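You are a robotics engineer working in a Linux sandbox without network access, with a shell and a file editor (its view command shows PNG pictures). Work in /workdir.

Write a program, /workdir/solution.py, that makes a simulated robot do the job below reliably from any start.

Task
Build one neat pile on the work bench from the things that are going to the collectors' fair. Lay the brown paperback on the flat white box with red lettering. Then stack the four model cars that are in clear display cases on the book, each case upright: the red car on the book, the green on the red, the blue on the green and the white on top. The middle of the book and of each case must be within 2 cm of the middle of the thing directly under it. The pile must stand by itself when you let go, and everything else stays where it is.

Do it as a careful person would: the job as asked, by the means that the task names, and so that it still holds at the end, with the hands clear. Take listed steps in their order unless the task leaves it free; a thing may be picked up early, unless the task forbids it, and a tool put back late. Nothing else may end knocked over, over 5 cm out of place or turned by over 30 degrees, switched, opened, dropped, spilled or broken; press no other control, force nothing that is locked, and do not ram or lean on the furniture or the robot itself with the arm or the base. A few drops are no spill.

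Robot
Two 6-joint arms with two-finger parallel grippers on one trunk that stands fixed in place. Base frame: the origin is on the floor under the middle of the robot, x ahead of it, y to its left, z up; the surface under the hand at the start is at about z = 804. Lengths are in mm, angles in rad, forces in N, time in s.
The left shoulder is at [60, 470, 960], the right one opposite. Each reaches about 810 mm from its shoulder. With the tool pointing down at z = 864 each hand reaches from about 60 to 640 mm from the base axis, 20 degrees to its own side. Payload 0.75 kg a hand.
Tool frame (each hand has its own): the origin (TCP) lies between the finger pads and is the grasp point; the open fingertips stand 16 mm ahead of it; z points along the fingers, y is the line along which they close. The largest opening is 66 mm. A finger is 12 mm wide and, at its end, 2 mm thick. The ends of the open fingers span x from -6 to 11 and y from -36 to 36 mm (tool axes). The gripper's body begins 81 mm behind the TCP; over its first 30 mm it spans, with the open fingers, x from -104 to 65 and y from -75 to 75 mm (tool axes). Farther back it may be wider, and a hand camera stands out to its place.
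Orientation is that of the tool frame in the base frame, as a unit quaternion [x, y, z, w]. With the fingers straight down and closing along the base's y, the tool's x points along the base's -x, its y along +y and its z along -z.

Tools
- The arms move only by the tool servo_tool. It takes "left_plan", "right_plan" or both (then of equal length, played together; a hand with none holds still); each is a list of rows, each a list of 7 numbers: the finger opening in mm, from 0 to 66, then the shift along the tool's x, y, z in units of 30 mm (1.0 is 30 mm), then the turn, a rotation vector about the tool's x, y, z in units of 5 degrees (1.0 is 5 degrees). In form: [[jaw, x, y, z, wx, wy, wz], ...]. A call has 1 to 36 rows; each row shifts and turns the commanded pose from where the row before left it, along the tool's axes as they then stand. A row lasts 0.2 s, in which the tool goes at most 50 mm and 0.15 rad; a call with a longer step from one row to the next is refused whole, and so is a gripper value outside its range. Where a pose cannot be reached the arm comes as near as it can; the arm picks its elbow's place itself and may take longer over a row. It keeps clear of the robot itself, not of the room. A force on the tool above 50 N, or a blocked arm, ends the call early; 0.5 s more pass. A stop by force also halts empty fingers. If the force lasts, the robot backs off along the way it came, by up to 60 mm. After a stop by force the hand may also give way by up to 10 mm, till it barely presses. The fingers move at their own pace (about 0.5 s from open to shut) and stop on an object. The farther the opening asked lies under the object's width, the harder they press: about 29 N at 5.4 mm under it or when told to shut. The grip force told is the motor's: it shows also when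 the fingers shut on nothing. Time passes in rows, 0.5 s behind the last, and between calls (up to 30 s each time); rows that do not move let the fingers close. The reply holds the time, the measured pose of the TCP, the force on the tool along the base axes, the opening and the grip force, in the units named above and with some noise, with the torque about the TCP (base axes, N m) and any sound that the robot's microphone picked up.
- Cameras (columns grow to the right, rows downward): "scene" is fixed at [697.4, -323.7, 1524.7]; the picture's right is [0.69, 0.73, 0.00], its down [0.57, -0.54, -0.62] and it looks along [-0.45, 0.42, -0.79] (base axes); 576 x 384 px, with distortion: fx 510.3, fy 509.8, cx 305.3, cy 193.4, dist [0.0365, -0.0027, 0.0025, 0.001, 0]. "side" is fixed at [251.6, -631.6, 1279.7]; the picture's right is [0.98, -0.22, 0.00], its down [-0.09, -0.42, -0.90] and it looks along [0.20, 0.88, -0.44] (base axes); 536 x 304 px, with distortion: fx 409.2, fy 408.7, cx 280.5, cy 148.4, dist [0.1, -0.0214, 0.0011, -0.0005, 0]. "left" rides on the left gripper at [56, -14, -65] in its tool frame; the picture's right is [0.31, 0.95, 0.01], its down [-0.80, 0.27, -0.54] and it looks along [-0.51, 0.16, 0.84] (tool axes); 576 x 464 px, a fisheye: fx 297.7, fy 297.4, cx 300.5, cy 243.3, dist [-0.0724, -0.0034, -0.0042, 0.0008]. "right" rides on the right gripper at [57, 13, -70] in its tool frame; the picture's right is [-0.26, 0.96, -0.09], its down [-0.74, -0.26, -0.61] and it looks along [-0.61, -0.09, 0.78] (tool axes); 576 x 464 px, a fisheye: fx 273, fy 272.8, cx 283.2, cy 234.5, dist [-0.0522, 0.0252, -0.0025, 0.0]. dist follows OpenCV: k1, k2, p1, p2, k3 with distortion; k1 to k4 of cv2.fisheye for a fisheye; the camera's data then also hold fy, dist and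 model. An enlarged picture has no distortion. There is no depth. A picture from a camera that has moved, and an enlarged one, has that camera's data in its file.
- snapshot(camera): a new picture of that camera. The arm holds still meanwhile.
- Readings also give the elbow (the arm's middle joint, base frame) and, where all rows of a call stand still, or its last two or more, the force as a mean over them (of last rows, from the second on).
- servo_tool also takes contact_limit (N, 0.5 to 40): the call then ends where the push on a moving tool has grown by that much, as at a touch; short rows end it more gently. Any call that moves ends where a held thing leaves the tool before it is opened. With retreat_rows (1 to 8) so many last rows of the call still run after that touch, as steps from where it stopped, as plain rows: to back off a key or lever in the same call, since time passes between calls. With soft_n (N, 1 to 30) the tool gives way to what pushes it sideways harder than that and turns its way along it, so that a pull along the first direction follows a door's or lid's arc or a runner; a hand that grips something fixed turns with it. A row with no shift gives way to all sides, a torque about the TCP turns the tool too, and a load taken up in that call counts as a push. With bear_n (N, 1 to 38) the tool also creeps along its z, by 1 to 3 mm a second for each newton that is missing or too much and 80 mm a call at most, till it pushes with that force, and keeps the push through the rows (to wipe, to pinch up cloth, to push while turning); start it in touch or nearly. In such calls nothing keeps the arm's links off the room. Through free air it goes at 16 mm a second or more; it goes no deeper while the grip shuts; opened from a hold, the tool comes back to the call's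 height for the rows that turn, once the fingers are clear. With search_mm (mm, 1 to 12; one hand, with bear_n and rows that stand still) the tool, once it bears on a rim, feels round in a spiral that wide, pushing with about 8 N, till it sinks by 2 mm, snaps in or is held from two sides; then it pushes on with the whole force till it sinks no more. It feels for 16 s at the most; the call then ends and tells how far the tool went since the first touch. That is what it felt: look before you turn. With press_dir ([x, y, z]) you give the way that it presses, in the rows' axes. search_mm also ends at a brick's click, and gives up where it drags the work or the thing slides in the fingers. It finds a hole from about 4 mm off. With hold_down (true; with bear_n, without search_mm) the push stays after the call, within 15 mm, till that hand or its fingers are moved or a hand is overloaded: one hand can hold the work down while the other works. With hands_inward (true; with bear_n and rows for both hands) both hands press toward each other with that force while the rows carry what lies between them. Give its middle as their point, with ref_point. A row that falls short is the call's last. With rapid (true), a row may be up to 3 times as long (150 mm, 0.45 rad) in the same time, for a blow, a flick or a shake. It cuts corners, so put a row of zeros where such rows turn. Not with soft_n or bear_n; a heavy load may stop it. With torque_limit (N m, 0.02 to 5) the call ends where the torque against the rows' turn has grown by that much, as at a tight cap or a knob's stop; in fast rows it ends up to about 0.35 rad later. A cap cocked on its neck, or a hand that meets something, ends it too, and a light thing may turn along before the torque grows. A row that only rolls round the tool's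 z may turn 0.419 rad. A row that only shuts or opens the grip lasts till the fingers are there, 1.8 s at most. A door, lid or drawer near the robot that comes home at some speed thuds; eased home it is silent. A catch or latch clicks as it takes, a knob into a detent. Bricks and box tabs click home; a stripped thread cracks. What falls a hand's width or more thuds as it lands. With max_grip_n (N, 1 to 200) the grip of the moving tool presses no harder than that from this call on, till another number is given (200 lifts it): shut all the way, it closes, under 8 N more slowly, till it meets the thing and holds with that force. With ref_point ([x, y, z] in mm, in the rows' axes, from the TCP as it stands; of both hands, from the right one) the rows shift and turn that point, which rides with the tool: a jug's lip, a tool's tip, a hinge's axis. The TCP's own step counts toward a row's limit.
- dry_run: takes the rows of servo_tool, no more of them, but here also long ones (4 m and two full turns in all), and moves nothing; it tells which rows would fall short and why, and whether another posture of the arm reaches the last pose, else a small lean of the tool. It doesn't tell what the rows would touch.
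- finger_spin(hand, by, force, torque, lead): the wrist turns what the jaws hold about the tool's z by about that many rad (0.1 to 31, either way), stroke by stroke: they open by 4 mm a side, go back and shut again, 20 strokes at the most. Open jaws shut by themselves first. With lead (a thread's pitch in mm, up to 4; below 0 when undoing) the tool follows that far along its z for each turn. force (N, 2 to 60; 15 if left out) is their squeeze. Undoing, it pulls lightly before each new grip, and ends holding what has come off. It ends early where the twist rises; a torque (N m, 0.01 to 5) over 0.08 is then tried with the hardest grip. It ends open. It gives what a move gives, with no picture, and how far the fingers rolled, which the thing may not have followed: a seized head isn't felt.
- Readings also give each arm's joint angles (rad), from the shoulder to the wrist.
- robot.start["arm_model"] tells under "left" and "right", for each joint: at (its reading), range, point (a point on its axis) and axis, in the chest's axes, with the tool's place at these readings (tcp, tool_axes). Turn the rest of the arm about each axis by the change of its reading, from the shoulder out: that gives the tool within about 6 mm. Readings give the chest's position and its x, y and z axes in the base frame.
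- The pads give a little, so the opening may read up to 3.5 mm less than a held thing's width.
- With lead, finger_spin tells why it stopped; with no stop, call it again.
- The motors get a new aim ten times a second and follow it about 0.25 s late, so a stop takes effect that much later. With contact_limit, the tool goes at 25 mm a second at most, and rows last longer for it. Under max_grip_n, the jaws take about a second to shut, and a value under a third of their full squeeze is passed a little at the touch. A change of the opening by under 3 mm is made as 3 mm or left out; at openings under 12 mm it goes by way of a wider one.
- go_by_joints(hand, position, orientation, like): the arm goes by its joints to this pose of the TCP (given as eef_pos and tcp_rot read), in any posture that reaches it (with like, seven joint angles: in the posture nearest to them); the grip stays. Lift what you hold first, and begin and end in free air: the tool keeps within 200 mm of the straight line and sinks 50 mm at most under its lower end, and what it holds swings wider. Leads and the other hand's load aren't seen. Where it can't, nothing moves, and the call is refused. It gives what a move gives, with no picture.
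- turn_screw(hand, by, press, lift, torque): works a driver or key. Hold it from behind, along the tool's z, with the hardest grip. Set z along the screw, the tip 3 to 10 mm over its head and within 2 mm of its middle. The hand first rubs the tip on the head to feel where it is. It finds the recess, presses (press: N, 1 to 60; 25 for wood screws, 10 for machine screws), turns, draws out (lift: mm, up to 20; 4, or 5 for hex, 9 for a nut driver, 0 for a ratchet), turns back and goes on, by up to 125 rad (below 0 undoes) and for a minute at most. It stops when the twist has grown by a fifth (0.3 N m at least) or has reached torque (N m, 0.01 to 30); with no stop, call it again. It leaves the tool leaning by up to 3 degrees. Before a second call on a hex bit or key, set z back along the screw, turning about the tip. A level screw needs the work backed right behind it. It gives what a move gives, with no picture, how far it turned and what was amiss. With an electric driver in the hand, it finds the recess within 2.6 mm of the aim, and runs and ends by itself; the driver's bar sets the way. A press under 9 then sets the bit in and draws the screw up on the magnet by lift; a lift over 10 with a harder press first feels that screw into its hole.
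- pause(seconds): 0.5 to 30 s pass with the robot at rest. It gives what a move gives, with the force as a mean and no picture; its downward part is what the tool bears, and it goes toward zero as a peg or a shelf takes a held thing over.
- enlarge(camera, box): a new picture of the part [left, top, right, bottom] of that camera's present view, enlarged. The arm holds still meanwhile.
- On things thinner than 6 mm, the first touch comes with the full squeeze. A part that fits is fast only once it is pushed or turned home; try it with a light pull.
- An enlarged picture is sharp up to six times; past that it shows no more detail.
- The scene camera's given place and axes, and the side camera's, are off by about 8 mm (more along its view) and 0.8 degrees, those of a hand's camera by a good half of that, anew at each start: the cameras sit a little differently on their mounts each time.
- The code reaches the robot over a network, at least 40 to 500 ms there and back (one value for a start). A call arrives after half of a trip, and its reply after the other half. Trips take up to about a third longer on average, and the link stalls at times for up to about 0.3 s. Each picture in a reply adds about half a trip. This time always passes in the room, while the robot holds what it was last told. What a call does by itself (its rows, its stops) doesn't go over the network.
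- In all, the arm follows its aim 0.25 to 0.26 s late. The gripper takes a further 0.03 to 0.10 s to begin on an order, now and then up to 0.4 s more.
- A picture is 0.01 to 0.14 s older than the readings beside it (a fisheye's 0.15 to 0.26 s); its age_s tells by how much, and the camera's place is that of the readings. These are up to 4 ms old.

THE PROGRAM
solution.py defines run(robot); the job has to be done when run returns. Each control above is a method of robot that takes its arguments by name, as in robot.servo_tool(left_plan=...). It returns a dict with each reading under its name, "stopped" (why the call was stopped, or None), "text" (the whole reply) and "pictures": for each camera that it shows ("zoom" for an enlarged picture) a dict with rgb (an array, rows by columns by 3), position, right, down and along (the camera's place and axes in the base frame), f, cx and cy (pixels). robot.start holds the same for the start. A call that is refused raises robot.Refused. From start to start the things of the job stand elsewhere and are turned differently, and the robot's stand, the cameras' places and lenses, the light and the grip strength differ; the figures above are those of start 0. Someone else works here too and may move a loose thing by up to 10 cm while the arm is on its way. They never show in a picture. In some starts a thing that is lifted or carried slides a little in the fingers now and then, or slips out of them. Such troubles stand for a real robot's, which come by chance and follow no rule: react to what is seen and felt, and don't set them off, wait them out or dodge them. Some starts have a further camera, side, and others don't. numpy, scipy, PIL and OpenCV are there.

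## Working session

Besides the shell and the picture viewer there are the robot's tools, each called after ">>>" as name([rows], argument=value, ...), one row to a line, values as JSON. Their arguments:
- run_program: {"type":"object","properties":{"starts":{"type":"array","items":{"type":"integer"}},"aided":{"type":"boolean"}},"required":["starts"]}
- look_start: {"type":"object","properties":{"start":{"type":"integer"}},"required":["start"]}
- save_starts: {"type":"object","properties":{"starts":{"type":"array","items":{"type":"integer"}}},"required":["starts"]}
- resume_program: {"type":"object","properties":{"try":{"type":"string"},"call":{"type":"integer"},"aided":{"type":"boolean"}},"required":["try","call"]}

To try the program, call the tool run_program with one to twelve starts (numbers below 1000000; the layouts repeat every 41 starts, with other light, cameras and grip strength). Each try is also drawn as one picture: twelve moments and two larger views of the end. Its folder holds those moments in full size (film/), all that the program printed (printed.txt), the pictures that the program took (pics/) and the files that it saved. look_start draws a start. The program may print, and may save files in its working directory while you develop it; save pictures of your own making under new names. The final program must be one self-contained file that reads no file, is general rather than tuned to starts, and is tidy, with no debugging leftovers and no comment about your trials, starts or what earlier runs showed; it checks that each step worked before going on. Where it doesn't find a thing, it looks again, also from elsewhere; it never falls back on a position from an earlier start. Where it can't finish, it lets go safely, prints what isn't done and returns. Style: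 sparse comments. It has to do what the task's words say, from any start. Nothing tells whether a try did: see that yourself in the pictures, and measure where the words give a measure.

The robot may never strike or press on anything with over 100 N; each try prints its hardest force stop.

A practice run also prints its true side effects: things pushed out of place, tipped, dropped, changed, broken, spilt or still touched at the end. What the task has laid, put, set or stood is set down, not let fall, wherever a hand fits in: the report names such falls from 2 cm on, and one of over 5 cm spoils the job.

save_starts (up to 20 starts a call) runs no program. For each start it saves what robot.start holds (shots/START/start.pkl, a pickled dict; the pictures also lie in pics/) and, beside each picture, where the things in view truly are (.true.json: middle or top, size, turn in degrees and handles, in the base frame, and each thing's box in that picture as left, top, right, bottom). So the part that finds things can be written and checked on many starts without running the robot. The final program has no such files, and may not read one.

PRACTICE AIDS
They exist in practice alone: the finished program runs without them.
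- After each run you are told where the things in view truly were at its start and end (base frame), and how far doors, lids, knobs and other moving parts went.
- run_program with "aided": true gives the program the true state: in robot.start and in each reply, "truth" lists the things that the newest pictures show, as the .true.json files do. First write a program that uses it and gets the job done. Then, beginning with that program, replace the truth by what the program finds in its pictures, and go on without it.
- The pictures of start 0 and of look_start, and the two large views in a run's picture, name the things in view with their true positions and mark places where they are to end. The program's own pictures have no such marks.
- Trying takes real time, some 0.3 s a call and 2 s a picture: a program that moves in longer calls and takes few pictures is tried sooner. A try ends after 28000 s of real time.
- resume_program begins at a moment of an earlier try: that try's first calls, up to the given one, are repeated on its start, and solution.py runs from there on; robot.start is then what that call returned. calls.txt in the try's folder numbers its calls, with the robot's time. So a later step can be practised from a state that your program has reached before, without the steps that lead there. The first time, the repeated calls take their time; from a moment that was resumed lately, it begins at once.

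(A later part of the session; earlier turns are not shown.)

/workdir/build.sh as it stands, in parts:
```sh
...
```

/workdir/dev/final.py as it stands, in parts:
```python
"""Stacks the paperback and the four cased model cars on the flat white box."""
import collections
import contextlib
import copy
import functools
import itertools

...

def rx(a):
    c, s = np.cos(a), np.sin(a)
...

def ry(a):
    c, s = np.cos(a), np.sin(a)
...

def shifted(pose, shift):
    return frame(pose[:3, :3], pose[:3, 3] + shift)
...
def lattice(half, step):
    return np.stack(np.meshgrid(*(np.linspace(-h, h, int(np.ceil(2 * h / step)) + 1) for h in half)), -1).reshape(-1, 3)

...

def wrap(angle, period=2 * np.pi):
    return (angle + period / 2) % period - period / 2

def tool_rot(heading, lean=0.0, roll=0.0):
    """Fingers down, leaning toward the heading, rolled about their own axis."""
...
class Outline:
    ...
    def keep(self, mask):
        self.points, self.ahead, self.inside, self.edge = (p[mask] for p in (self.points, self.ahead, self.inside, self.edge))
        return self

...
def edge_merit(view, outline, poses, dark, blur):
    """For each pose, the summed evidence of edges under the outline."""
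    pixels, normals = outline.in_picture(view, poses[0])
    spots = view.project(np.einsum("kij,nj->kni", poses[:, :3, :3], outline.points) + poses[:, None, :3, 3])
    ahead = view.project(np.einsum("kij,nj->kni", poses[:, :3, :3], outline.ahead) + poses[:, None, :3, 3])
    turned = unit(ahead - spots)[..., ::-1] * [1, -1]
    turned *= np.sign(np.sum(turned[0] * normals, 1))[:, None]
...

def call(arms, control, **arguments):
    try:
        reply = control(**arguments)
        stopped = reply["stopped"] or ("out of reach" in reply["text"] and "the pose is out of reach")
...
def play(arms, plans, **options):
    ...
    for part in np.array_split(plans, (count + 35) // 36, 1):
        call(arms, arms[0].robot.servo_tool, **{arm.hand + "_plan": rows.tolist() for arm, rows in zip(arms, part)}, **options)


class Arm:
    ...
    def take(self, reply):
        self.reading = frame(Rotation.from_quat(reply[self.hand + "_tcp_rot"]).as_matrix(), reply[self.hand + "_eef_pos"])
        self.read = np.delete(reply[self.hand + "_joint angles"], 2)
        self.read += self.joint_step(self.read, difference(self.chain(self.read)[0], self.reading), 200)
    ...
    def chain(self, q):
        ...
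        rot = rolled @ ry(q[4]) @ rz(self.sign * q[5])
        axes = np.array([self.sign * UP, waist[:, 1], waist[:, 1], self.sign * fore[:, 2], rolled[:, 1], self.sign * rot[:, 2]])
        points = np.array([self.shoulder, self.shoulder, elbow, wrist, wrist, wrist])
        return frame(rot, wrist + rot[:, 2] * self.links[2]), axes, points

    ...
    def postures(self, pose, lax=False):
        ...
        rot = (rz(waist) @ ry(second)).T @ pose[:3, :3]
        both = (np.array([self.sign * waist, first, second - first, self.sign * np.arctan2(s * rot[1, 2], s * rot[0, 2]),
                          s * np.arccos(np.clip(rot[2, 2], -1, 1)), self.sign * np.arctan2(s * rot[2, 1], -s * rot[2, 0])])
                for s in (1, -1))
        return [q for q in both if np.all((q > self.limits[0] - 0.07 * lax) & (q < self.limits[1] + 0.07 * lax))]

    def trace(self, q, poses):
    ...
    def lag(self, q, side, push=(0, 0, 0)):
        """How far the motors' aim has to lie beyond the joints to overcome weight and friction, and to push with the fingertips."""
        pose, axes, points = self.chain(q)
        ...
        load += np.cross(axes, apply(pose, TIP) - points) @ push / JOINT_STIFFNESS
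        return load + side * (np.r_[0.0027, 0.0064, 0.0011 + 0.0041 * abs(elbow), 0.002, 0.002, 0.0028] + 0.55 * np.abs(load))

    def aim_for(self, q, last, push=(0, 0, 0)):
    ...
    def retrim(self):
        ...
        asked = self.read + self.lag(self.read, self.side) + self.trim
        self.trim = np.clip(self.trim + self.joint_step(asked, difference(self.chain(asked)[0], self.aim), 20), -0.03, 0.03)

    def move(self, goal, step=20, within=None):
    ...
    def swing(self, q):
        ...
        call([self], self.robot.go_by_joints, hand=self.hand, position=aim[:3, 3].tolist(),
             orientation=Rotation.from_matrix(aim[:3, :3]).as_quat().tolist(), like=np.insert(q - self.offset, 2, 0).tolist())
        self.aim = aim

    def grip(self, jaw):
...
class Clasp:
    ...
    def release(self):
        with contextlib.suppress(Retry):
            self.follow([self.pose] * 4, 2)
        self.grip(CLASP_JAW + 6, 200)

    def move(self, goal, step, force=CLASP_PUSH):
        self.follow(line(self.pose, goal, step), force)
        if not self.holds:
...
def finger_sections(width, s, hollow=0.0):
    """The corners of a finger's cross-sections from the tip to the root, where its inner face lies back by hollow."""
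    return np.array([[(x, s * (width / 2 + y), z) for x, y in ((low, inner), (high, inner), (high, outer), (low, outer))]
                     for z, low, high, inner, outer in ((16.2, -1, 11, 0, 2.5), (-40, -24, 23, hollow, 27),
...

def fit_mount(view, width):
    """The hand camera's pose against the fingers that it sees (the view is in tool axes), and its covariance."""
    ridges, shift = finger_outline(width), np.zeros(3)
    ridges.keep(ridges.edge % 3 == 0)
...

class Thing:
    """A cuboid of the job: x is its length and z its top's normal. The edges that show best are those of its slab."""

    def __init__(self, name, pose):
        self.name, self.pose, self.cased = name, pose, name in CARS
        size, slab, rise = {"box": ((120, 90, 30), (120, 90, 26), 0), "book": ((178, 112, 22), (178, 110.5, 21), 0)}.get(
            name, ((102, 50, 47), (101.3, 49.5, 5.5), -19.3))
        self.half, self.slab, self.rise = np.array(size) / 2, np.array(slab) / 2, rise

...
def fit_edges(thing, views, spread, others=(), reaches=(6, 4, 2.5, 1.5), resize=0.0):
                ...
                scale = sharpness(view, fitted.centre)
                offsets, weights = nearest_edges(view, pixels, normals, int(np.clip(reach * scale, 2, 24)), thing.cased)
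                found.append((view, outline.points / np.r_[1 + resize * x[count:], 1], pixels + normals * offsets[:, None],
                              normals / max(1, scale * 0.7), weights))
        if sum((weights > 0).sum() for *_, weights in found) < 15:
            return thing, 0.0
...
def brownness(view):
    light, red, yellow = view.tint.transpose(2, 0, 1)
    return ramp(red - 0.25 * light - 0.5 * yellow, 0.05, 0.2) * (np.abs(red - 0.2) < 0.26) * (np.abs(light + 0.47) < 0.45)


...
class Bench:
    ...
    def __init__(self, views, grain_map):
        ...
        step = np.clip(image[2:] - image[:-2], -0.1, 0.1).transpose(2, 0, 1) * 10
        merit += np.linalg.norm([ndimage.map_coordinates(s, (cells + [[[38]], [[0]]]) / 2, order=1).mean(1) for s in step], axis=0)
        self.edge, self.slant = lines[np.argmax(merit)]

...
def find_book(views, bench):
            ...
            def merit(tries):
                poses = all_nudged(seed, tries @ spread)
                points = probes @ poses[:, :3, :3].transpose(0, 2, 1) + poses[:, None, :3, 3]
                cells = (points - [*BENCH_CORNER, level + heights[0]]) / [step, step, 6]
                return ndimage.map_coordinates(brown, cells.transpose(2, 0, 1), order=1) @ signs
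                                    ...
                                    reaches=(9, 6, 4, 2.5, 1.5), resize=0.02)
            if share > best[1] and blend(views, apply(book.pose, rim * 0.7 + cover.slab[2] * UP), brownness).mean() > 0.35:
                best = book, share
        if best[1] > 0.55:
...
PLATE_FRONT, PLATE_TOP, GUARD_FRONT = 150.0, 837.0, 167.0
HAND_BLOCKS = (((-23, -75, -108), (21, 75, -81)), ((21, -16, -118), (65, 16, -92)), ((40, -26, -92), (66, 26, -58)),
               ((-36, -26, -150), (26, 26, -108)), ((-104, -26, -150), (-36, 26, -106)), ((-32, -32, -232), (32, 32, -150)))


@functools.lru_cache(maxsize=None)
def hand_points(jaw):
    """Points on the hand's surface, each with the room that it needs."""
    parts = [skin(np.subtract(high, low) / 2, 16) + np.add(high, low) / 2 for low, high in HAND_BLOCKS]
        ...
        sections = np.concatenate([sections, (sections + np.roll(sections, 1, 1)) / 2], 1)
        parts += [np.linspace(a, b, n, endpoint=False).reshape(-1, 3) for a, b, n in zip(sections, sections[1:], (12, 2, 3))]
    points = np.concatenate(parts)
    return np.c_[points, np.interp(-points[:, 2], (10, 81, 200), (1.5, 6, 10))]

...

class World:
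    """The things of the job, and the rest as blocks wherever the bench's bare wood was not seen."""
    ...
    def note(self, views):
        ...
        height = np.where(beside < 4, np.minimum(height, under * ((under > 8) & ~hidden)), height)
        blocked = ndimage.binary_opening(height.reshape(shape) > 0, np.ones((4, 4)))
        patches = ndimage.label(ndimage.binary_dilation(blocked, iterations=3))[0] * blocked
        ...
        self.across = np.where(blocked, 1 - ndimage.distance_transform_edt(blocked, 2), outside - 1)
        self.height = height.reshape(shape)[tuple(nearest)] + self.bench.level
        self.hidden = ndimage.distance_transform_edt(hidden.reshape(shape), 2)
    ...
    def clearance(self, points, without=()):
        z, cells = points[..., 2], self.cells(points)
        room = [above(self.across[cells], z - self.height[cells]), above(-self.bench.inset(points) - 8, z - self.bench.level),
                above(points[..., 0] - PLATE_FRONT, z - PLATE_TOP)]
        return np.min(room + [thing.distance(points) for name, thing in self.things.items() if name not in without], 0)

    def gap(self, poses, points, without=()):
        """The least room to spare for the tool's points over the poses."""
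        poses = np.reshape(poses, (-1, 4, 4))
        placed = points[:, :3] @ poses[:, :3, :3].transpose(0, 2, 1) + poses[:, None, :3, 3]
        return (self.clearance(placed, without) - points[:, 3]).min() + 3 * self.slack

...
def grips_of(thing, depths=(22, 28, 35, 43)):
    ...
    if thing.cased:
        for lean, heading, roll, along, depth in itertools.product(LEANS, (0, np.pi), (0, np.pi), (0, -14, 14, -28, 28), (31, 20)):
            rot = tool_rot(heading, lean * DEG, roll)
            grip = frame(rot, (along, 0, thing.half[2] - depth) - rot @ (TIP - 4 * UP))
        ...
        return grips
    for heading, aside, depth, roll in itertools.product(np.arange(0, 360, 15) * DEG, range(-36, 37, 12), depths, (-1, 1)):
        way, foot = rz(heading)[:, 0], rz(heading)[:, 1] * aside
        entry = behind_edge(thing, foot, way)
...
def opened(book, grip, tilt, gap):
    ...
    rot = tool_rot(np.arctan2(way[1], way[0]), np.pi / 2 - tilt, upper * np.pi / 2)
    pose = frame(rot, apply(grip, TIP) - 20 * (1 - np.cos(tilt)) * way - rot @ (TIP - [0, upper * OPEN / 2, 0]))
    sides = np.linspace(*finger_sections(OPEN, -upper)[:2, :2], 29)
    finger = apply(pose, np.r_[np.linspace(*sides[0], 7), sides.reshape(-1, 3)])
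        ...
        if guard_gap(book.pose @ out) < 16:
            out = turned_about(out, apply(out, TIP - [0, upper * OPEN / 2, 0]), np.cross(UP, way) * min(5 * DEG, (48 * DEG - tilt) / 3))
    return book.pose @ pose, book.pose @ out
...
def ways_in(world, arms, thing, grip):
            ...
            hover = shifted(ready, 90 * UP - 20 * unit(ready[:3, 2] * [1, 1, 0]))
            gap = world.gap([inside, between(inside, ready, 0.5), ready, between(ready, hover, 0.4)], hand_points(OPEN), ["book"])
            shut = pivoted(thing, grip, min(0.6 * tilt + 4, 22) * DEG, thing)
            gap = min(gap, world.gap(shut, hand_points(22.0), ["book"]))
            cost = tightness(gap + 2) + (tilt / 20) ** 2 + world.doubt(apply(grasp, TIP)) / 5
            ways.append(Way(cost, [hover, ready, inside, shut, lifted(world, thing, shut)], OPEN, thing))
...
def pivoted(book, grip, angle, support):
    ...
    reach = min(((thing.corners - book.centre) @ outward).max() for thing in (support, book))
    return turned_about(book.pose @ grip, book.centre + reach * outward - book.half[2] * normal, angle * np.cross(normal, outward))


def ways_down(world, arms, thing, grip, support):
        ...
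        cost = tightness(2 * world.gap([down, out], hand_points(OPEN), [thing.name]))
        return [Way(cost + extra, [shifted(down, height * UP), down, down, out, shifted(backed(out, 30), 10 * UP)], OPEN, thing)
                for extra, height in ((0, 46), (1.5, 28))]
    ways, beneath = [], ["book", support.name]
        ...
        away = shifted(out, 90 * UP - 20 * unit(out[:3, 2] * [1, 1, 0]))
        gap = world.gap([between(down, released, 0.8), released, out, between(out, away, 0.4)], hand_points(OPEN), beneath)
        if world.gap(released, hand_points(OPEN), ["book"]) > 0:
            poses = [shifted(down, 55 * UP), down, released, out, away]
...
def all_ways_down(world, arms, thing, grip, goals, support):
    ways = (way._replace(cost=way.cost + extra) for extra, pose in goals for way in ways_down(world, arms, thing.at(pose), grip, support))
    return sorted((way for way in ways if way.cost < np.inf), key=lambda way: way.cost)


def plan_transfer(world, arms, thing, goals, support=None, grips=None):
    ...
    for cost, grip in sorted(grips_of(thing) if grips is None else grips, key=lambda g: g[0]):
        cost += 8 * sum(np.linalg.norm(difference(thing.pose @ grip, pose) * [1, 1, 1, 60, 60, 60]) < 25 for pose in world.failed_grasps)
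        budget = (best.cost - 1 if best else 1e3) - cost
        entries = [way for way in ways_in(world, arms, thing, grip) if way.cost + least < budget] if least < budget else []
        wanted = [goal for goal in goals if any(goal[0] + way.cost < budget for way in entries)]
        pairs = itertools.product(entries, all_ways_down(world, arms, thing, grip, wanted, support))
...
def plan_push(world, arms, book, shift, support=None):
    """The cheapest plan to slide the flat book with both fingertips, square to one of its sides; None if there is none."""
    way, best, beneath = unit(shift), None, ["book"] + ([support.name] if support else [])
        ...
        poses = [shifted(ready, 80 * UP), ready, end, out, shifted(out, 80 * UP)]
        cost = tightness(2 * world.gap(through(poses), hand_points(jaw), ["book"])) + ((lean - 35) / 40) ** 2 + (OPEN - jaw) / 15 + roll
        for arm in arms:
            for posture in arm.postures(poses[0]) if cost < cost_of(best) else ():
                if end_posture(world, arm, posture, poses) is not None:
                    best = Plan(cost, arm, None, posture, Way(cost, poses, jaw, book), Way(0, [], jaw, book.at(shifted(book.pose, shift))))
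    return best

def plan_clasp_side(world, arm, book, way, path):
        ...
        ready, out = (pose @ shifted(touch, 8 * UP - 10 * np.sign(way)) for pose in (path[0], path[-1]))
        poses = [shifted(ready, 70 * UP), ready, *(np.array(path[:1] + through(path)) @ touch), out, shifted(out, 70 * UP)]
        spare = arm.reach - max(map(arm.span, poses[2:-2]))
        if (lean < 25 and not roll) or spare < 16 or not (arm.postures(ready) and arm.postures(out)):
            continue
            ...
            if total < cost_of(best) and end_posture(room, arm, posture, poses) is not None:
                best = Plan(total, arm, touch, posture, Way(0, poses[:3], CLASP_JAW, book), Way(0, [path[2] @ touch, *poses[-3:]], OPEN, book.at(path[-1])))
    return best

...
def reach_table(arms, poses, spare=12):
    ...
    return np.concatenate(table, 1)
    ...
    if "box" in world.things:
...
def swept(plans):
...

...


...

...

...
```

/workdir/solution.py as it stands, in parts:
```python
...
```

```bash
cd /workdir && cat > /tmp/e.py <<'E'
import sys; sys.path.insert(0,'/workdir/dev')
from ed import edit
edit('a_geom.py',
('"""Stacks the paperback and the four cased model cars on the flat white box."""',
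 '''"""Stacks the paperback and the four cased model cars on the flat white box.

The cameras and the arms are calibrated against the bench's wood grain, and the things are found by fitting their
edges. Each step is planned from the latest pictures and checked by sight and by the fingers' opening.
Poses are 4 x 4 matrices in the base frame, in mm.
"""'''),
('def rx(a):','def ry(a):',''),
('def wrap(angle','def tool_rot',''),
('''    return np.stack(np.meshgrid(*(np.linspace(-h, h, int(np.ceil(2 * h / step)) + 1) for h in half)), -1).reshape(-1, 3)''',
'''    axes = [np.linspace(-h, h, int(np.ceil(2 * h / step)) + 1) for h in half]
    return np.stack(np.meshgrid(*axes), -1).reshape(-1, 3)'''),
)
edit('c_edges.py',
('''        self.points, self.ahead, self.inside, self.edge = (p[mask] for p in (self.points, self.ahead, self.inside, self.edge))
''','''        self.points, self.ahead = self.points[mask], self.ahead[mask]
        self.inside, self.edge = self.inside[mask], self.edge[mask]
'''),
('    pixels, normals = outline.in_picture(view, poses[0])','    _, normals = outline.in_picture(view, poses[0])'),
)
edit('d_arm.py',
('''        call(arms, arms[0].robot.servo_tool, **{arm.hand + "_plan": rows.tolist() for arm, rows in zip(arms, part)}, **options)
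''','''        named = {arm.hand + "_plan": rows.tolist() for arm, rows in zip(arms, part)}
        call(arms, arms[0].robot.servo_tool, **named, **options)
'''),
('''def call(arms, control, **arguments):
''','''def call(arms, control, **arguments):
    """Calls one of the robot's controls and takes its readings; a stop or a refusal ends the step."""
'''),
('''        self.reading = frame(Rotation.from_quat(reply[self.hand + "_tcp_rot"]).as_matrix(), reply[self.hand + "_eef_pos"])
''','''        rot = Rotation.from_quat(reply[self.hand + "_tcp_rot"]).as_matrix()
        self.reading = frame(rot, reply[self.hand + "_eef_pos"])
'''),
('''        axes = np.array([self.sign * UP, waist[:, 1], waist[:, 1], self.sign * fore[:, 2], rolled[:, 1], self.sign * rot[:, 2]])
''','''        axes = np.array([self.sign * UP, waist[:, 1], waist[:, 1],
                         self.sign * fore[:, 2], rolled[:, 1], self.sign * rot[:, 2]])
'''),
('        both = (np.array([self.sign * waist','        return [q for q in both',
'''        both = (np.array([self.sign * waist, first, second - first,
                          self.sign * np.arctan2(s * rot[1, 2], s * rot[0, 2]),
                          s * np.arccos(np.clip(rot[2, 2], -1, 1)),
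                          self.sign * np.arctan2(s * rot[2, 1], -s * rot[2, 0])]) for s in (1, -1))
'''),
('''How far the motors' aim has to lie beyond the joints to overcome weight and friction, and to push with the fingertips.''',
 '''How far the motors' aim has to lie beyond the joints: for weight, friction and a push with the fingertips.'''),
('''        return load + side * (np.r_[0.0027, 0.0064, 0.0011 + 0.0041 * abs(elbow), 0.002, 0.002, 0.0028] + 0.55 * np.abs(load))
''','''        friction = np.r_[0.0027, 0.0064, 0.0011 + 0.0041 * abs(elbow), 0.002, 0.002, 0.0028] + 0.55 * np.abs(load)
        return load + side * friction
'''),
('''        self.trim = np.clip(self.trim + self.joint_step(asked, difference(self.chain(asked)[0], self.aim), 20), -0.03, 0.03)
''','''        missed = self.joint_step(asked, difference(self.chain(asked)[0], self.aim), 20)
        self.trim = np.clip(self.trim + missed, -0.03, 0.03)
'''),
('''             orientation=Rotation.from_matrix(aim[:3, :3]).as_quat().tolist(), like=np.insert(q - self.offset, 2, 0).tolist())
''','''             orientation=Rotation.from_matrix(aim[:3, :3]).as_quat().tolist(),
             like=np.insert(q - self.offset, 2, 0).tolist())
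'''),
('    return np.array([[(x, s * (width / 2 + y), z)','\n\ndef fit_mount',
'''    sections = ((16.2, -1, 11, 0, 2.5), (-40, -24, 23, hollow, 27), (-55, -30, 26, hollow, 27),
                (-81, -18, 18, hollow, 27))
    return np.array([[(x, s * (width / 2 + y), z)
                      for x, y in ((low, inner), (high, inner), (high, outer), (low, outer))]
                     for z, low, high, inner, outer in sections])
'''),
)
edit('e_things.py',
('''class Thing:
''','''# Outer size, the slab's size, and how far the slab's middle lies over the thing's.
SHAPES = {"box": ((120, 90, 30), (120, 90, 26), 0),
          "book": ((178, 112, 22), (178, 110.5, 21), 0),
          **dict.fromkeys(CARS, ((102, 50, 47), (101.3, 49.5, 5.5), -19.3))}


class Thing:
'''),
('        size, slab, rise = {"box"','        self.half, self.slab, self.rise','        size, slab, rise = SHAPES[name]\n'),
('''                offsets, weights = nearest_edges(view, pixels, normals, int(np.clip(reach * scale, 2, 24)), thing.cased)
                found.append((view, outline.points / np.r_[1 + resize * x[count:], 1], pixels + normals * offsets[:, None],
                              normals / max(1, scale * 0.7), weights))
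''','''                offsets, weights = nearest_edges(view, pixels, normals, int(np.clip(reach * scale, 2, 24)), thing.cased)
                found.append((view, outline.points / np.r_[1 + resize * x[count:], 1],
                              pixels + normals * offsets[:, None], normals / max(1, scale * 0.7), weights))
'''),
('''    return ramp(red - 0.25 * light - 0.5 * yellow, 0.05, 0.2) * (np.abs(red - 0.2) < 0.26) * (np.abs(light + 0.47) < 0.45)
''','''    possible = (np.abs(red - 0.2) < 0.26) & (np.abs(light + 0.47) < 0.45)
    return ramp(red - 0.25 * light - 0.5 * yellow, 0.05, 0.2) * possible
'''),
('''    light, red, yellow = view.tint.transpose(2, 0, 1)
    red, yellow = red + 0.75''','''    _, red, yellow = view.tint.transpose(2, 0, 1)
    red, yellow = red + 0.75'''),
('''        merit += np.linalg.norm([ndimage.map_coordinates(s, (cells + [[[38]], [[0]]]) / 2, order=1).mean(1) for s in step], axis=0)
''','''        cells = (cells + [[[38]], [[0]]]) / 2
        merit += np.linalg.norm([ndimage.map_coordinates(s, cells, order=1).mean(1) for s in step], axis=0)
'''),
('''            if share > best[1] and blend(views, apply(book.pose, rim * 0.7 + cover.slab[2] * UP), brownness).mean() > 0.35:
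''','''            face = apply(book.pose, rim * 0.7 + cover.slab[2] * UP)
            if share > best[1] and blend(views, face, brownness).mean() > 0.35:
'''),
)
edit('f_world.py',
('HAND_BLOCKS = ','\n\n@functools','''HAND_BLOCKS = (((-23, -75, -108), (21, 75, -81)), ((21, -16, -118), (65, 16, -92)),
               ((40, -26, -92), (66, 26, -58)), ((-36, -26, -150), (26, 26, -108)),
               ((-104, -26, -150), (-36, 26, -106)), ((-32, -32, -232), (32, 32, -150)))
'''),
('''        parts += [np.linspace(a, b, n, endpoint=False).reshape(-1, 3) for a, b, n in zip(sections, sections[1:], (12, 2, 3))]
''','''        parts += [np.linspace(a, b, n, endpoint=False).reshape(-1, 3)
                  for a, b, n in zip(sections, sections[1:], (12, 2, 3))]
'''),
('class World:','        blocked = ndimage.binary_opening(height.reshape',
'''def not_bare(bench, things, views, points, near_book):
    """Which of the bench's points show no bare wood, and how many views show each of them."""
    bare = seen = 0
    for view in views:
        pixels, ray = view.project(points), points - view.eye
        span = np.linalg.norm(ray, axis=1)
        good = view.sees(pixels) & (view.focal[0] / span > 0.5) & (-ray[:, 2] / span > 0.3)
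        for thing in things:
            if not thing.cased or thing.top > bench.level + 60:
                good &= ~thing.hides(view.eye, points)
        light, red, _ = view.sample(pixels, view.tint).T
        shadow = near_book & (light < -0.15) & (np.abs(red - 0.22) < 0.22)
        bare, seen = bare + (good & (shadow | (view.sample(pixels, view.wood) > 0))), seen + good
    for thing in things:
        bare[thing.distance(points + 6 * UP) < 5] += 100
    return bare < np.maximum(np.clip(seen // 2, 1, 2), 0.36 * seen), seen


def dark_lids(things, views, grid):
    """Where a dark lid stands over the bench, as that of a jar through which the wood shows."""

    def stray_black(view):
        image = blackness(view)
        for thing in things:
            cv2.fillConvexPoly(image, cv2.convexHull(np.round(view.project(thing.corners)).astype(np.int32)), 0)
        return image

    dark = blend(views, grid + 44 * UP, stray_black)[..., 0] > 0.3
    return ndimage.binary_opening(dark, np.ones((7, 7))).ravel() & (len(views) > 8)


class World:
    """The things of the job, and the rest as blocks wherever the bench's bare wood was not seen."""

    def __init__(self, bench, things, views, failed_grasps):
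        self.bench, self.things, self.failed_grasps, self.slack = bench, things, failed_grasps, 0.0
        grid = bench_grid(bench.level, 2)
        points, shape = grid.reshape(-1, 3), grid.shape[:2]
        book, under, beside = things.get("book"), 0, np.full(len(points), np.inf)
        if book:
            under = ((book.centre - points) @ book.pose[:3, 2] - book.half[2]) / max(book.pose[2, 2], 0.1)
            beside = book.distance(points + under[:, None] * UP)
        taken, seen = not_bare(bench, things.values(), views, points, beside < 25)
        lids, hidden = dark_lids(things.values(), views, grid), (beside < 4) & (seen == 0)
        height = np.where((taken | lids) & (bench.inset(points) > 6 + 70 * lids), CLUTTER_HEIGHT, 0)
        height = np.where(beside < 4, np.minimum(height, under * ((under > 8) & ~hidden)), height)
'''),
('[tuple(nearest)] + self.bench.level','[tuple(nearest)] + bench.level'),
('''        room = [above(self.across[cells], z - self.height[cells]), above(-self.bench.inset(points) - 8, z - self.bench.level),
''','''        room = [above(self.across[cells], z - self.height[cells]),
                above(-self.bench.inset(points) - 8, z - self.bench.level),
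'''),
)
edit('g_plan.py',
('''        for lean, heading, roll, along, depth in itertools.product(LEANS, (0, np.pi), (0, np.pi), (0, -14, 14, -28, 28), (31, 20)):
''','''        choices = itertools.product(LEANS, (0, np.pi), (0, np.pi), (0, -14, 14, -28, 28), (31, 20))
        for lean, heading, roll, along, depth in choices:
'''),
('''    for heading, aside, depth, roll in itertools.product(np.arange(0, 360, 15) * DEG, range(-36, 37, 12), depths, (-1, 1)):
''','''    choices = itertools.product(np.arange(0, 360, 15) * DEG, range(-36, 37, 12), depths, (-1, 1))
    for heading, aside, depth, roll in choices:
'''),
('''    pose = frame(rot, apply(grip, TIP) - 20 * (1 - np.cos(tilt)) * way - rot @ (TIP - [0, upper * OPEN / 2, 0]))
''','''    lower_tip = TIP - [0, upper * OPEN / 2, 0]
    pose = frame(rot, apply(grip, TIP) - 20 * (1 - np.cos(tilt)) * way - rot @ lower_tip)
'''),
('''apply(out, TIP - [0, upper * OPEN / 2, 0]), np.cross''','''apply(out, lower_tip), np.cross'''),
('''            gap = world.gap([inside, between(inside, ready, 0.5), ready, between(ready, hover, 0.4)], hand_points(OPEN), ["book"])
            shut = pivoted(thing, grip, min(0.6 * tilt + 4, 22) * DEG, thing)
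            gap = min(gap, world.gap(shut, hand_points(22.0), ["book"]))
''','''            passed = [inside, between(inside, ready, 0.5), ready, between(ready, hover, 0.4)]
            shut = pivoted(thing, grip, min(0.6 * tilt + 4, 22) * DEG, thing)
            gap = min(world.gap(passed, hand_points(OPEN), ["book"]), world.gap(shut, hand_points(22.0), ["book"]))
'''),
('''    return turned_about(book.pose @ grip, book.centre + reach * outward - book.half[2] * normal, angle * np.cross(normal, outward))
''','''    pivot = book.centre + reach * outward - book.half[2] * normal
    return turned_about(book.pose @ grip, pivot, angle * np.cross(normal, outward))
'''),
('''        return [Way(cost + extra, [shifted(down, height * UP), down, down, out, shifted(backed(out, 30), 10 * UP)], OPEN, thing)
''','''        away = shifted(backed(out, 30), 10 * UP)
        return [Way(cost + extra, [shifted(down, height * UP), down, down, out, away], OPEN, thing)
'''),
('''        gap = world.gap([between(down, released, 0.8), released, out, between(out, away, 0.4)], hand_points(OPEN), beneath)
''','''        passed = [between(down, released, 0.8), released, out, between(out, away, 0.4)]
        gap = world.gap(passed, hand_points(OPEN), beneath)
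'''),
('''    ways = (way._replace(cost=way.cost + extra) for extra, pose in goals for way in ways_down(world, arms, thing.at(pose), grip, support))
''','''    ways = (way._replace(cost=way.cost + extra)
            for extra, pose in goals for way in ways_down(world, arms, thing.at(pose), grip, support))
'''),
('''        cost += 8 * sum(np.linalg.norm(difference(thing.pose @ grip, pose) * [1, 1, 1, 60, 60, 60]) < 25 for pose in world.failed_grasps)
''','''        cost += 8 * sum(np.linalg.norm(difference(thing.pose @ grip, pose) * [1, 1, 1, 60, 60, 60]) < 25
                        for pose in world.failed_grasps)
'''),
('''        entries = [way for way in ways_in(world, arms, thing, grip) if way.cost + least < budget] if least < budget else []
''','''        if least >= budget:
            continue
        entries = [way for way in ways_in(world, arms, thing, grip) if way.cost + least < budget]
'''),
('''The cheapest plan to slide the flat book with both fingertips, square to one of its sides; None if there is none.''',
 '''The cheapest plan to slide the flat book with both fingertips, square to one of its sides, or None.'''),
('''        cost = tightness(2 * world.gap(through(poses), hand_points(jaw), ["book"])) + ((lean - 35) / 40) ** 2 + (OPEN - jaw) / 15 + roll
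''','''        gap = world.gap(through(poses), hand_points(jaw), ["book"])
        cost = tightness(2 * gap) + ((lean - 35) / 40) ** 2 + (OPEN - jaw) / 15 + roll
'''),
('''                    best = Plan(cost, arm, None, posture, Way(cost, poses, jaw, book), Way(0, [], jaw, book.at(shifted(book.pose, shift))))
''','''                    slid = book.at(shifted(book.pose, shift))
                    best = Plan(cost, arm, None, posture, Way(cost, poses, jaw, book), Way(0, [], jaw, slid))
'''),
('''        poses = [shifted(ready, 70 * UP), ready, *(np.array(path[:1] + through(path)) @ touch), out, shifted(out, 70 * UP)]
        spare = arm.reach - max(map(arm.span, poses[2:-2]))
''','''        carrying = np.array(path[:1] + through(path)) @ touch
        poses = [shifted(ready, 70 * UP), ready, *carrying, out, shifted(out, 70 * UP)]
        spare = arm.reach - max(map(arm.span, carrying))
'''),
('''                best = Plan(total, arm, touch, posture, Way(0, poses[:3], CLASP_JAW, book), Way(0, [path[2] @ touch, *poses[-3:]], OPEN, book.at(path[-1])))
''','''                way_down = Way(0, [path[2] @ touch, *poses[-3:]], OPEN, book.at(path[-1]))
                best = Plan(total, arm, touch, posture, Way(0, poses[:3], CLASP_JAW, book), way_down)
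'''),
('''        span = np.linalg.norm(wrists @ poses[:, :3, :3].transpose(0, 2, 1) + poses[:, None, :3, 3] - arm.shoulder, axis=2)
''','''        span = np.linalg.norm(apply_each(poses, wrists) - arm.shoulder, axis=2)
'''),
('''    points = lattice(case.half * [1, 1, 0], 26) @ poses[:, :3, :3].transpose(0, 2, 1) + poses[:, None, :3, 3] + 6 * UP
''','''    points = apply_each(poses, lattice(case.half * [1, 1, 0], 26)) + 6 * UP
'''),
('''        points += [end.at(pose).surface for pose in (through([start.pose, end.pose]) if plan.grip is None else [end.pose])]
''','''        places = through([start.pose, end.pose]) if plan.grip is None else [end.pose]
        points += [end.at(pose).surface for pose in places]
'''),
('''The steps that bring the book onto the box; one that lies on the bench may have to be slid into the open first.''',
 '''The steps that bring the book onto the box; one that lies flat may have to be slid into the open first.'''),
('''        for length, axis in itertools.product((25, -25, 60, -60, 110, -110, 170, -170), (0, 1)) if on_bench and len(pushes) < 2 else ():
''','''        if not on_bench or len(pushes) == 2:
            continue
        for length, axis in itertools.product((25, -25, 60, -60, 110, -110, 170, -170), (0, 1)):
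'''),
('''Brings the book to the middle of the box: held by its very edge if possible, since a push may drag the box along.''',
 '''Brings the book to the box's middle: held by its very edge if possible, since a push may drag the box along.'''),
('''A plan that moves one of the loose cases out of the way, if the thing then gets onto the support for less than cost.''',
 '''A plan that moves a loose case out of the way, if the thing then gets onto the support for less than cost.'''),
)
edit('a_geom.py',('def shifted(pose, shift):','''def apply_each(poses, points):
    return points @ poses[:, :3, :3].transpose(0, 2, 1) + poses[:, None, :3, 3]


def shifted(pose, shift):'''))
edit('f_world.py',('''        poses = np.reshape(poses, (-1, 4, 4))
        placed = points[:, :3] @ poses[:, :3, :3].transpose(0, 2, 1) + poses[:, None, :3, 3]
''','''        placed = apply_each(np.reshape(poses, (-1, 4, 4)), points[:, :3])
'''))
edit('e_things.py',('''                poses = all_nudged(seed, tries @ spread)
                points = probes @ poses[:, :3, :3].transpose(0, 2, 1) + poses[:, None, :3, 3]
''','''                points = apply_each(all_nudged(seed, tries @ spread), probes)
'''))
edit('c_edges.py',('''    spots = view.project(np.einsum("kij,nj->kni", poses[:, :3, :3], outline.points) + poses[:, None, :3, 3])
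    ahead = view.project(np.einsum("kij,nj->kni", poses[:, :3, :3], outline.ahead) + poses[:, None, :3, 3])
''','''    spots, ahead = (view.project(apply_each(poses, points)) for points in (outline.points, outline.ahead))
'''))
edit('h_eyes.py',
('''    return next(iter(arm.postures(frame(tool_rot(np.arctan2(out[1], out[0]), lean * DEG, mirror * roll * DEG), spot))), None)
''','''    rot = tool_rot(np.arctan2(out[1], out[0]), lean * DEG, mirror * roll * DEG)
    return next(iter(arm.postures(frame(rot, spot))), None)
'''),
('''A picture from the hand. The arm's pose is corrected by the grain in it or, short of that, by the landmark.''',
 '''A picture from the hand. The arm's pose is corrected by the grain in it, or else by the landmark.'''),
('''                arm.swing(posture_at(arm, *place))
                view''','''                with contextlib.suppress(Retry):
                    arm.swing(posture_at(arm, *place))
                view'''),
)
edit('i_job.py',
('    def survey(self, twist):','        held = {arm.held[0]',
'''    def lookout(self, arm, x, y, z, lean, roll):
        """A posture at the survey's place or as much higher as it takes to keep well clear of everything, or None."""
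        busy = [point for other in self.arms if other.held
                for point in (*other.chain(other.joints)[2], self.things[other.held[0]].centre)]
        for rise in range(0, 161, 40):
            q = posture_at(arm, x - rise / 4, y, z + rise, lean, roll)
            if q is not None:
                pose = arm.chain(q)[0]
                if (all(np.linalg.norm((pose[:3, 3] - point)[:2]) > 330 for point in busy)
                        and self.world.gap(pose, hand_points(OPEN)) > 45
                        and joint_route(self.world, arm, arm.joints, q)):
                    return q
        return None

    def survey(self, twist):
        """Looks at the whole bench again, with the hands turned by twist."""
        self.park()
        views = self.eyes.scene_tiles()
        for arm in self.arms:
            for x, y, z, lean, roll in SURVEY if not arm.held else ():
                q = self.lookout(arm, x, y, z, lean, roll + twist)
                if q is not None:
                    self.travel(arm, q)
                    views.append(self.eyes.look(arm))
            self.park()
'''),
('''        """Updates the thing's pose if the views show enough of it; a settled thing keeps its pose unless they are clear.
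''','''        """Updates the thing's pose if the views show enough of it; that of a settled thing only if they are clear.
'''),
('''Goes to the goal, past the free length in stages, and no farther than a stage that the hand falls short of.''',
 '''Goes to the goal, past the free length in stages; a stage that the hand falls short of ends the step.'''),
('''        thing = self.see(thing.name, [self.eyes.look(arm)] + self.eyes.close_up(thing), spread_of(4, 0.3 + tilting, tilting, 3))
''','''        views = [self.eyes.look(arm)] + self.eyes.close_up(thing)
        thing = self.see(thing.name, views, spread_of(4, 0.3 + tilting, tilting, 3))
'''),
('''        high, low = (apply(thing.pose @ pose, hand_points(arm.jaw)[:, :3])[:, 2].min() - thing.top for pose in poses[:2])
''','''        high, low = apply_each(thing.pose @ poses[:2], hand_points(arm.jaw)[:, :3])[..., 2].min(1) - thing.top
'''),
('''            yield [(abs(turn), resting_on(thing, support, yaw + turn * DEG)) for turn in (-21, -14, -7, 7, 14, 21)], support
''','''            turns = (-21, -14, -7, 7, 14, 21)
            yield [(abs(turn), resting_on(thing, support, yaw + turn * DEG)) for turn in turns], support
'''),
('''        thing, world = self.check_hold(arm), self.world.having(slack=1)
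        for goals, support in self.places_for(thing, arm.held[1]):
            for way in all_ways_down(world, [arm], thing, arm.held[1], goals, support):
                legs = route_down(world, arm, arm.joints, arm.held[1], way, 30) or route_down(world, arm, arm.joints, arm.held[1], way)
''','''        thing, world, grip, q = self.check_hold(arm), self.world.having(slack=1), arm.held[1], arm.joints
        for goals, support in self.places_for(thing, grip):
            for way in all_ways_down(world, [arm], thing, grip, goals, support):
                legs = route_down(world, arm, q, grip, way, sag=30) or route_down(world, arm, q, grip, way)
'''),
('''        hover, ready, inside, shut, raised = (shifted(pose, slid * [1, 1, thing.cased]) for pose in self.errand.way_in.poses)
''','''        slid *= [1, 1, thing.cased]
        hover, ready, inside, shut, raised = (shifted(pose, slid) for pose in self.errand.way_in.poses)
'''),
('''        ways.sort(key=lambda way: end_posture(self.world.having(slack=1), arm, arm.joints, [arm.pose] + way.poses[1:4]) is None)
''','''        world = self.world.having(slack=1)
        ways.sort(key=lambda way: end_posture(world, arm, arm.joints, [arm.pose] + way.poses[1:4]) is None)
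'''),
('''        return self.world.things
''','''        return self.world.things if self.world else {}
'''),
('''        self.first_survey()
        troubles = []
        for _ in range(MOST_STEPS):
            try:
                if self.stale:
''','''        troubles = []
        for _ in range(MOST_STEPS):
            try:
                if not self.world:
                    self.first_survey()
                elif self.stale:
'''),
('''        with contextlib.suppress(Retry):
            self.park()


def run''','''        with contextlib.suppress(Retry):
            if self.world:
                self.park()


def run'''),
('''    trouble = job.work()
    job.finish()
''','''    try:
        trouble = job.work()
    except (ArithmeticError, LookupError, ValueError, cv2.error, robot.Refused) as error:
        trouble = repr(error)
    job.finish()
'''),
('''                dbg("RETRY", trouble)  # dbg
                print(trouble)  # dbg
''','''                dbg("RETRY", trouble)  # dbg
                print(f"Looking again: {trouble}.")
'''),
)
E
python /tmp/e.py && ./build.sh && awk 'length>120 {print FNR": "length": "$0}' dev/final.py; python -c "import ast;ast.parse(open('/workdir/dev/final.py').read())"; grep -n "dbg\|open(" dev/final.py; cat dev/t_brief.py; grep -n "bare\|seen\b\|lids" dev/dbg.py
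```

```text
1678:        free &= in_the_open(arms, book, poses, 10)
1755:def in_the_open(arms, book, poses, spare=0):
1765:        if not in_the_open(arms, book, case.pose):
"""Offline plans in brief; optional start:seed perturbs the things"""
from t_plan import *
def brief(W,arms):
    out=[]; moves=collections.Counter(); t=time.time()
    for _ in range(16):
        if pile_count(W.things)==6: break
        for sl in (0,.5,1):
            p=next_plan(W.having(slack=sl),arms,moves)
            if p: break
            out.append('none')
        if p is None: out.append('FAIL'); break
        th=p.way_down.thing; n='push' if p.grip is None else 'clasp' if p.partner else th.name[:2]
        out.append((n if th.bottom<W.bench.level+10 else n.upper())+'%.0f'%p.cost)
        if joint_route(W,p.arm,posture_at(p.arm,*PARK),p.posture) is None: out.append('NOROUTE')
        W=W.having(th); moves[th.name]+=1
    return ' '.join(out)+' %.0fs'%(time.time()-t)
def perturbed(W,seed):
    rng=np.random.default_rng(seed); n=('box','red','green','blue','white')[seed%5]; th=W.things[n]
    for _ in range(200):
        a=rng.random()*6.28; d=rng.uniform(30,100); new=th.at(frame(rz(yaw_of(th.pose)+rng.normal()*.3),th.centre+[d*np.cos(a),d*np.sin(a),0]))
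        pts=new.surface[new.surface[:,2]>W.bench.level+12]
        if W.clearance(pts,[n]).min()>8 and W.bench.inset(pts).min()>0: return W.having(new),'%s%s'%(n,new.centre[:2].round().astype(int))
    return W,''
if __name__=='__main__':
  for a in sys.argv[1:]:
    s=int(a.split(':')[0]); W=pickle.load(open(f'/workdir/cache/world{s}.pk','rb')); W=W[0] if isinstance(W,tuple) else W; note=''
    if ':' in a: W,note=perturbed(W,int(a.split(':')[1]))
    print(a,note,brief(W,arms_of(s%41)),flush=True)
```

```bash
cd /workdir/dev && head -20 t_plan.py; head -30 base.py; export OMP_NUM_THREADS=1; (python t_brief.py 0 3 16 20 27 > /tmp/new.txt 2>&1); cp sol.py /tmp/sol_new.py; cp sol038.py sol.py; (python t_brief.py 0 3 16 20 27 > /tmp/old.txt 2>&1); cp /tmp/sol_new.py sol.py; cat /tmp/old.txt /tmp/new.txt
```

```text
import sys,time,pickle; sys.path.insert(0,'/workdir/dev')
from sol import *
from sheet import load
class R: pass
def arms_of(s):
    r=R(); r.start=load(s); return [Arm(r,h) for h in HANDS]
def show(p):
    if p is None: return 'NONE'
    t=p.way_down.thing
    if p.grip is None: return 'push %s c%.1f %s'%(p.arm.hand[0],p.cost,(t.centre-p.way_in.thing.centre)[:2].round())
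    if p.partner: return 'CLASP c%.1f %s y%.0f'%(p.cost,[(*apply(q.grip,TIP)[:2].round().astype(int).tolist(),round(np.arccos(-q.grip[2,2])/DEG)) for q in (p,p.partner)],wrap(yaw_of(t.pose)/DEG,180))
    w=p.way_in.poses[2]; d=p.way_down.poses[2]; P=lambda w:-np.arcsin(np.clip(w[2,2],-1,1))/DEG
    return '%s %s c%.0f(%.0f %.0f) %s p%.0f>%.0f%s z%.0f y%.0f'%(t.name,p.arm.hand[0],p.cost,p.way_in.cost,p.way_down.cost,apply(p.grip,TIP).round().astype(int)[:2],P(w),P(d),'' if p.way_in.jaw==66 else ' j%d'%p.way_in.jaw,t.centre[2],wrap(yaw_of(t.pose)/DEG,180))
def simulate(W,arms):
    out=[]; moves=collections.Counter()
    for _ in range(14):
        if pile_count(W.things)==6: break
        t=time.time(); p=next_plan(W,arms,moves); out.append(show(p)+(' %.0fs'%(time.time()-t) if time.time()-t>3 else ''))
        if p is None: break
        if joint_route(W,p.arm,posture_at(p.arm,*PARK),p.posture) is None: out.append('NOROUTE')
import numpy as np, cv2
from scipy.spatial.transform import Rotation as Rot

def rotvec(w): return Rot.from_rotvec(w).as_matrix()
def rz(a): c,s=np.cos(a),np.sin(a); return np.array([[c,-s,0],[s,c,0],[0,0,1.]])
def ry(a): c,s=np.cos(a),np.sin(a); return np.array([[c,0,s],[0,1.,0],[-s,0,c]])
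def rx(a): c,s=np.cos(a),np.sin(a); return np.array([[1.,0,0],[0,c,-s],[0,s,c]])
def T(R,p):
    M=np.eye(4); M[:3,:3]=R; M[:3,3]=p; return M
def inv(M): return T(M[:3,:3].T,-M[:3,:3].T@M[:3,3])
def app(M,P): return np.asarray(P)@M[:3,:3].T+M[:3,3]
def logR(R): return Rot.from_matrix(R).as_rotvec()
def read(r,h): return T(Rot.from_quat(r[h+'_tcp_rot']).as_matrix(),r[h+'_eef_pos'])

class Kin:
    def __init__(s,start,h):
        m=start['arm_model'][h]; P=np.array(m['point']); s.h=h
        s.sh=P[1]+np.array(start['chest position'])
        s.l1=np.linalg.norm(P[3]-P[1]); s.l2=np.linalg.norm(P[5]-P[3]); s.l3=np.linalg.norm(np.array(m['tcp'])-P[5])
        s.bend=np.arccos((P[3,2]-P[1,2])/s.l1)-m['at'][1]
        s.bend=np.arctan2(60,300)
        s.sg=m['axis'][0][2]; s.rng=np.array(m['range'])
    def frames(s,q):
        R0=rz(s.sg*q[0]); R1=R0@ry(q[1]+s.bend); el=s.sh+R1[:,2]*s.l1
        R2=R0@ry(q[1]+q[3]); w=el+R2[:,2]*s.l2
        R3=R2@rz(s.sg*q[4]); R4=R3@ry(q[5]); R=R4@rz(s.sg*q[6])
        axes=np.array([s.sg*R0[:,2],R0[:,1],np.zeros(3),R0[:,1],s.sg*R2[:,2],R3[:,1],s.sg*R[:,2]])
        pts=np.array([s.sh,s.sh,s.sh,el,w,w,w])
        return T(R,w+R[:,2]*s.l3),axes,pts
    def fk(s,q): return s.frames(q)[0]
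Traceback (most recent call last):
  File "/workdir/dev/t_brief.py", line 26, in <module>
    s=int(a.split(':')[0]); W=pickle.load(open(f'/workdir/cache/world{s}.pk','rb')); W=W[0] if isinstance(W,tuple) else W; note=''
                                          ~~~~^^^^^^^^^^^^^^^^^^^^^^^^^^^^^^^^^^^^
FileNotFoundError: [Errno 2] No such file or directory: '/workdir/cache/world0.pk'
Traceback (most recent call last):
  File "/workdir/dev/t_brief.py", line 26, in <module>
    s=int(a.split(':')[0]); W=pickle.load(open(f'/workdir/cache/world{s}.pk','rb')); W=W[0] if isinstance(W,tuple) else W; note=''
                                          ~~~~^^^^^^^^^^^^^^^^^^^^^^^^^^^^^^^^^^^^
FileNotFoundError: [Errno 2] No such file or directory: '/workdir/cache/world0.pk'
```

```bash
cd /workdir/dev && ls ../cache | tr '\n' ' ' | cut -c1-1500; grep -l "world.*\.pk" *.py
```

```text
1.pkl 11.pkl 14.pkl 16.pkl 2.pkl 23.pkl 27.pkl 33.pkl 35.pkl 4.pkl 40.pkl 5.pkl O1.pk O10.pk O11.pk O12.pk O13.pk O15.pk O16.pk O17.pk O18.pk O19.pk O2.pk O20.pk O21.pk O22.pk O24.pk O25.pk O26.pk O28.pk O29.pk O3.pk O30.pk O31.pk O32.pk O33.pk O34.pk O40.pk O5.pk O57.pk O6.pk O7.pk O8.pk O9.pk O98.pk T1.pk T10.pk T11.pk T12.pk T13.pk T15.pk T16.pk T17.pk T18.pk T19.pk T2.pk T20.pk T21.pk T22.pk T24.pk T25.pk T26.pk T28.pk T29.pk T3.pk T30.pk T31.pk T32.pk T33.pk T34.pk T40.pk T5.pk T57.pk T6.pk T7.pk T8.pk T9.pk T98.pk V1.pk V10.pk V11.pk V12.pk V13.pk V15.pk V16.pk V17.pk V18.pk V19.pk V2.pk V20.pk V21.pk V22.pk V24.pk V25.pk V26.pk V28.pk V29.pk V3.pk V30.pk V31.pk V32.pk V33.pk V34.pk V40.pk V5.pk V57.pk V6.pk V7.pk V8.pk V9.pk V98.pk list np6.pk sights013_33.pk sights014_2.pk sights018_1.pk sights018_11.pk sights018_16.pk sights018_40.pk sights021_10.pk sights021_12.pk sights021_13.pk sights021_15.pk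 sights021_3.pk sights021_6.pk sights021_7.pk sights021_9.pk things1.pk things11.pk things14.pk things16.pk things2.pk things23.pk things27.pk things33.pk things35.pk things4.pk things40.pk things5.pk v40.pk w11.pk world1.pk world10.pk world11.pk world12.pk world13.pk world14.pk world15.pk world16.pk world17.pk world18.pk world19.pk world2.pk world20.pk world21.pk world22.pk world23.pk world24.pk world25.pk world26.pk world27.pk world28.pk world29.pk world3.pk world30.pk world31.pk world32.pk world33.pk world34.pk world35.pk world36.pk world37.pk world38.pk world39.pk world4.
dbg.py
sol.py
sol018.py
sol023.py
sol024.py
sol025.py
sol027.py
sol028.py
sol029.py
sol030.py
sol032.py
sol038.py
t_brief.py
t_clasp.py
t_clasp2.py
t_clasp3.py
t_clutter.py
t_dbg.py
t_free.py
t_map.py
t_plan.py
t_plan2.py
```

```bash
cd /workdir/dev && export OMP_NUM_THREADS=1; (python t_brief.py 1 3 16 20 27 57 > /tmp/new.txt 2>&1); cp sol.py /tmp/sol_new.py; cp sol038.py sol.py; (python t_brief.py 1 3 16 20 27 57 > /tmp/old.txt 2>&1); cp /tmp/sol_new.py sol.py; cat /tmp/old.txt /tmp/new.txt; grep -n "V{\|'V\|V%" t_*.py | head -5
```

```text
1  BO19 BO3 RE1 GR1 BL3 WH2 18s
3  BO8 RE0 bl0 GR2 BL2 WH10 11s
16  re23 gr1 CLASP10 RE1 GR0 BL0 WH0 9s
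20  BO13 RE0 GR1 BL1 wh0 WH2 19s
27  BO11 RE0 GR3 BL2 wh0 WH1 12s
57  re2 gr1 CLASP8 RE0 GR1 BL0 WH0 10s
1  BO19 BO3 RE1 GR1 BL3 WH2 17s
3  BO8 RE0 bl0 GR2 BL2 WH10 11s
16  re23 gr1 CLASP10 RE1 GR0 BL0 WH0 8s
20  BO13 RE0 GR1 BL1 wh0 WH2 18s
27  BO11 RE0 GR3 BL2 wh0 WH1 12s
57  re2 gr1 CLASP8 RE0 GR1 BL0 WH0 9s
t_all.py:7:    views,bench=pickle.load(open('/workdir/cache/V%s.pk'%s,'rb'))
t_cases.py:6:    views,bench=pickle.load(open('/workdir/cache/V%s.pk'%s,'rb'))
t_clutter.py:6:    views,bench=pickle.load(open('/workdir/cache/V%s.pk'%s,'rb')); things=pickle.load(open('/workdir/cache/T%s.pk'%s,'rb'))
t_wood.py:4:views,bench=pickle.load(open('/workdir/cache/V%s.pk'%sys.argv[1],'rb')); ims=[]
```

```bash
cd /workdir/dev && export OMP_NUM_THREADS=1; cat > /tmp/t.py <<'E'
import sys,pickle; sys.path.insert(0,'/workdir/dev')
import sol, sol038, numpy as np
for s in (1,3,20,57):
    views,bench=pickle.load(open('/workdir/cache/V%s.pk'%s,'rb'))
    for v in views: v.features={}; v.learn_wood(bench.level)
    a=sol.find_things(views,bench,{}); b=sol038.find_things(views,bench,{})
    A=sol.World(bench,a,views,[]); B=sol038.World(bench,a,views,[])
    print(s,sorted(a)==sorted(b),max(np.abs(a[n].pose-b[n].pose).max() for n in a),np.abs(A.across-B.across).max(),np.abs(A.height-B.height).max(),np.abs(A.hidden-B.hidden).max())
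E
python /tmp/t.py; cd ..; cp dev/final.py solution.py; wc solution.py; cp dev/sol.py dev/sol039.py
```

```text
1 True 0.0 0.0 0.0 0.0
3 True 0.0 0.0 0.0 0.0
20 True 0.0 0.0 0.0 0.0
57 True 0.0 0.0 0.0 0.0
  2349  14483 116554 solution.py
```

```bash
cd /workdir && sed -i 's/"""Where a dark lid stands over the bench, as that of a jar through which the wood shows."""/"""Where a dark top stands over the bench, though the wood may show through what is under it."""/' src/f_world.py && ./build.sh && cp dev/final.py solution.py && python -c "import solution"
```

```text
(no output)
```

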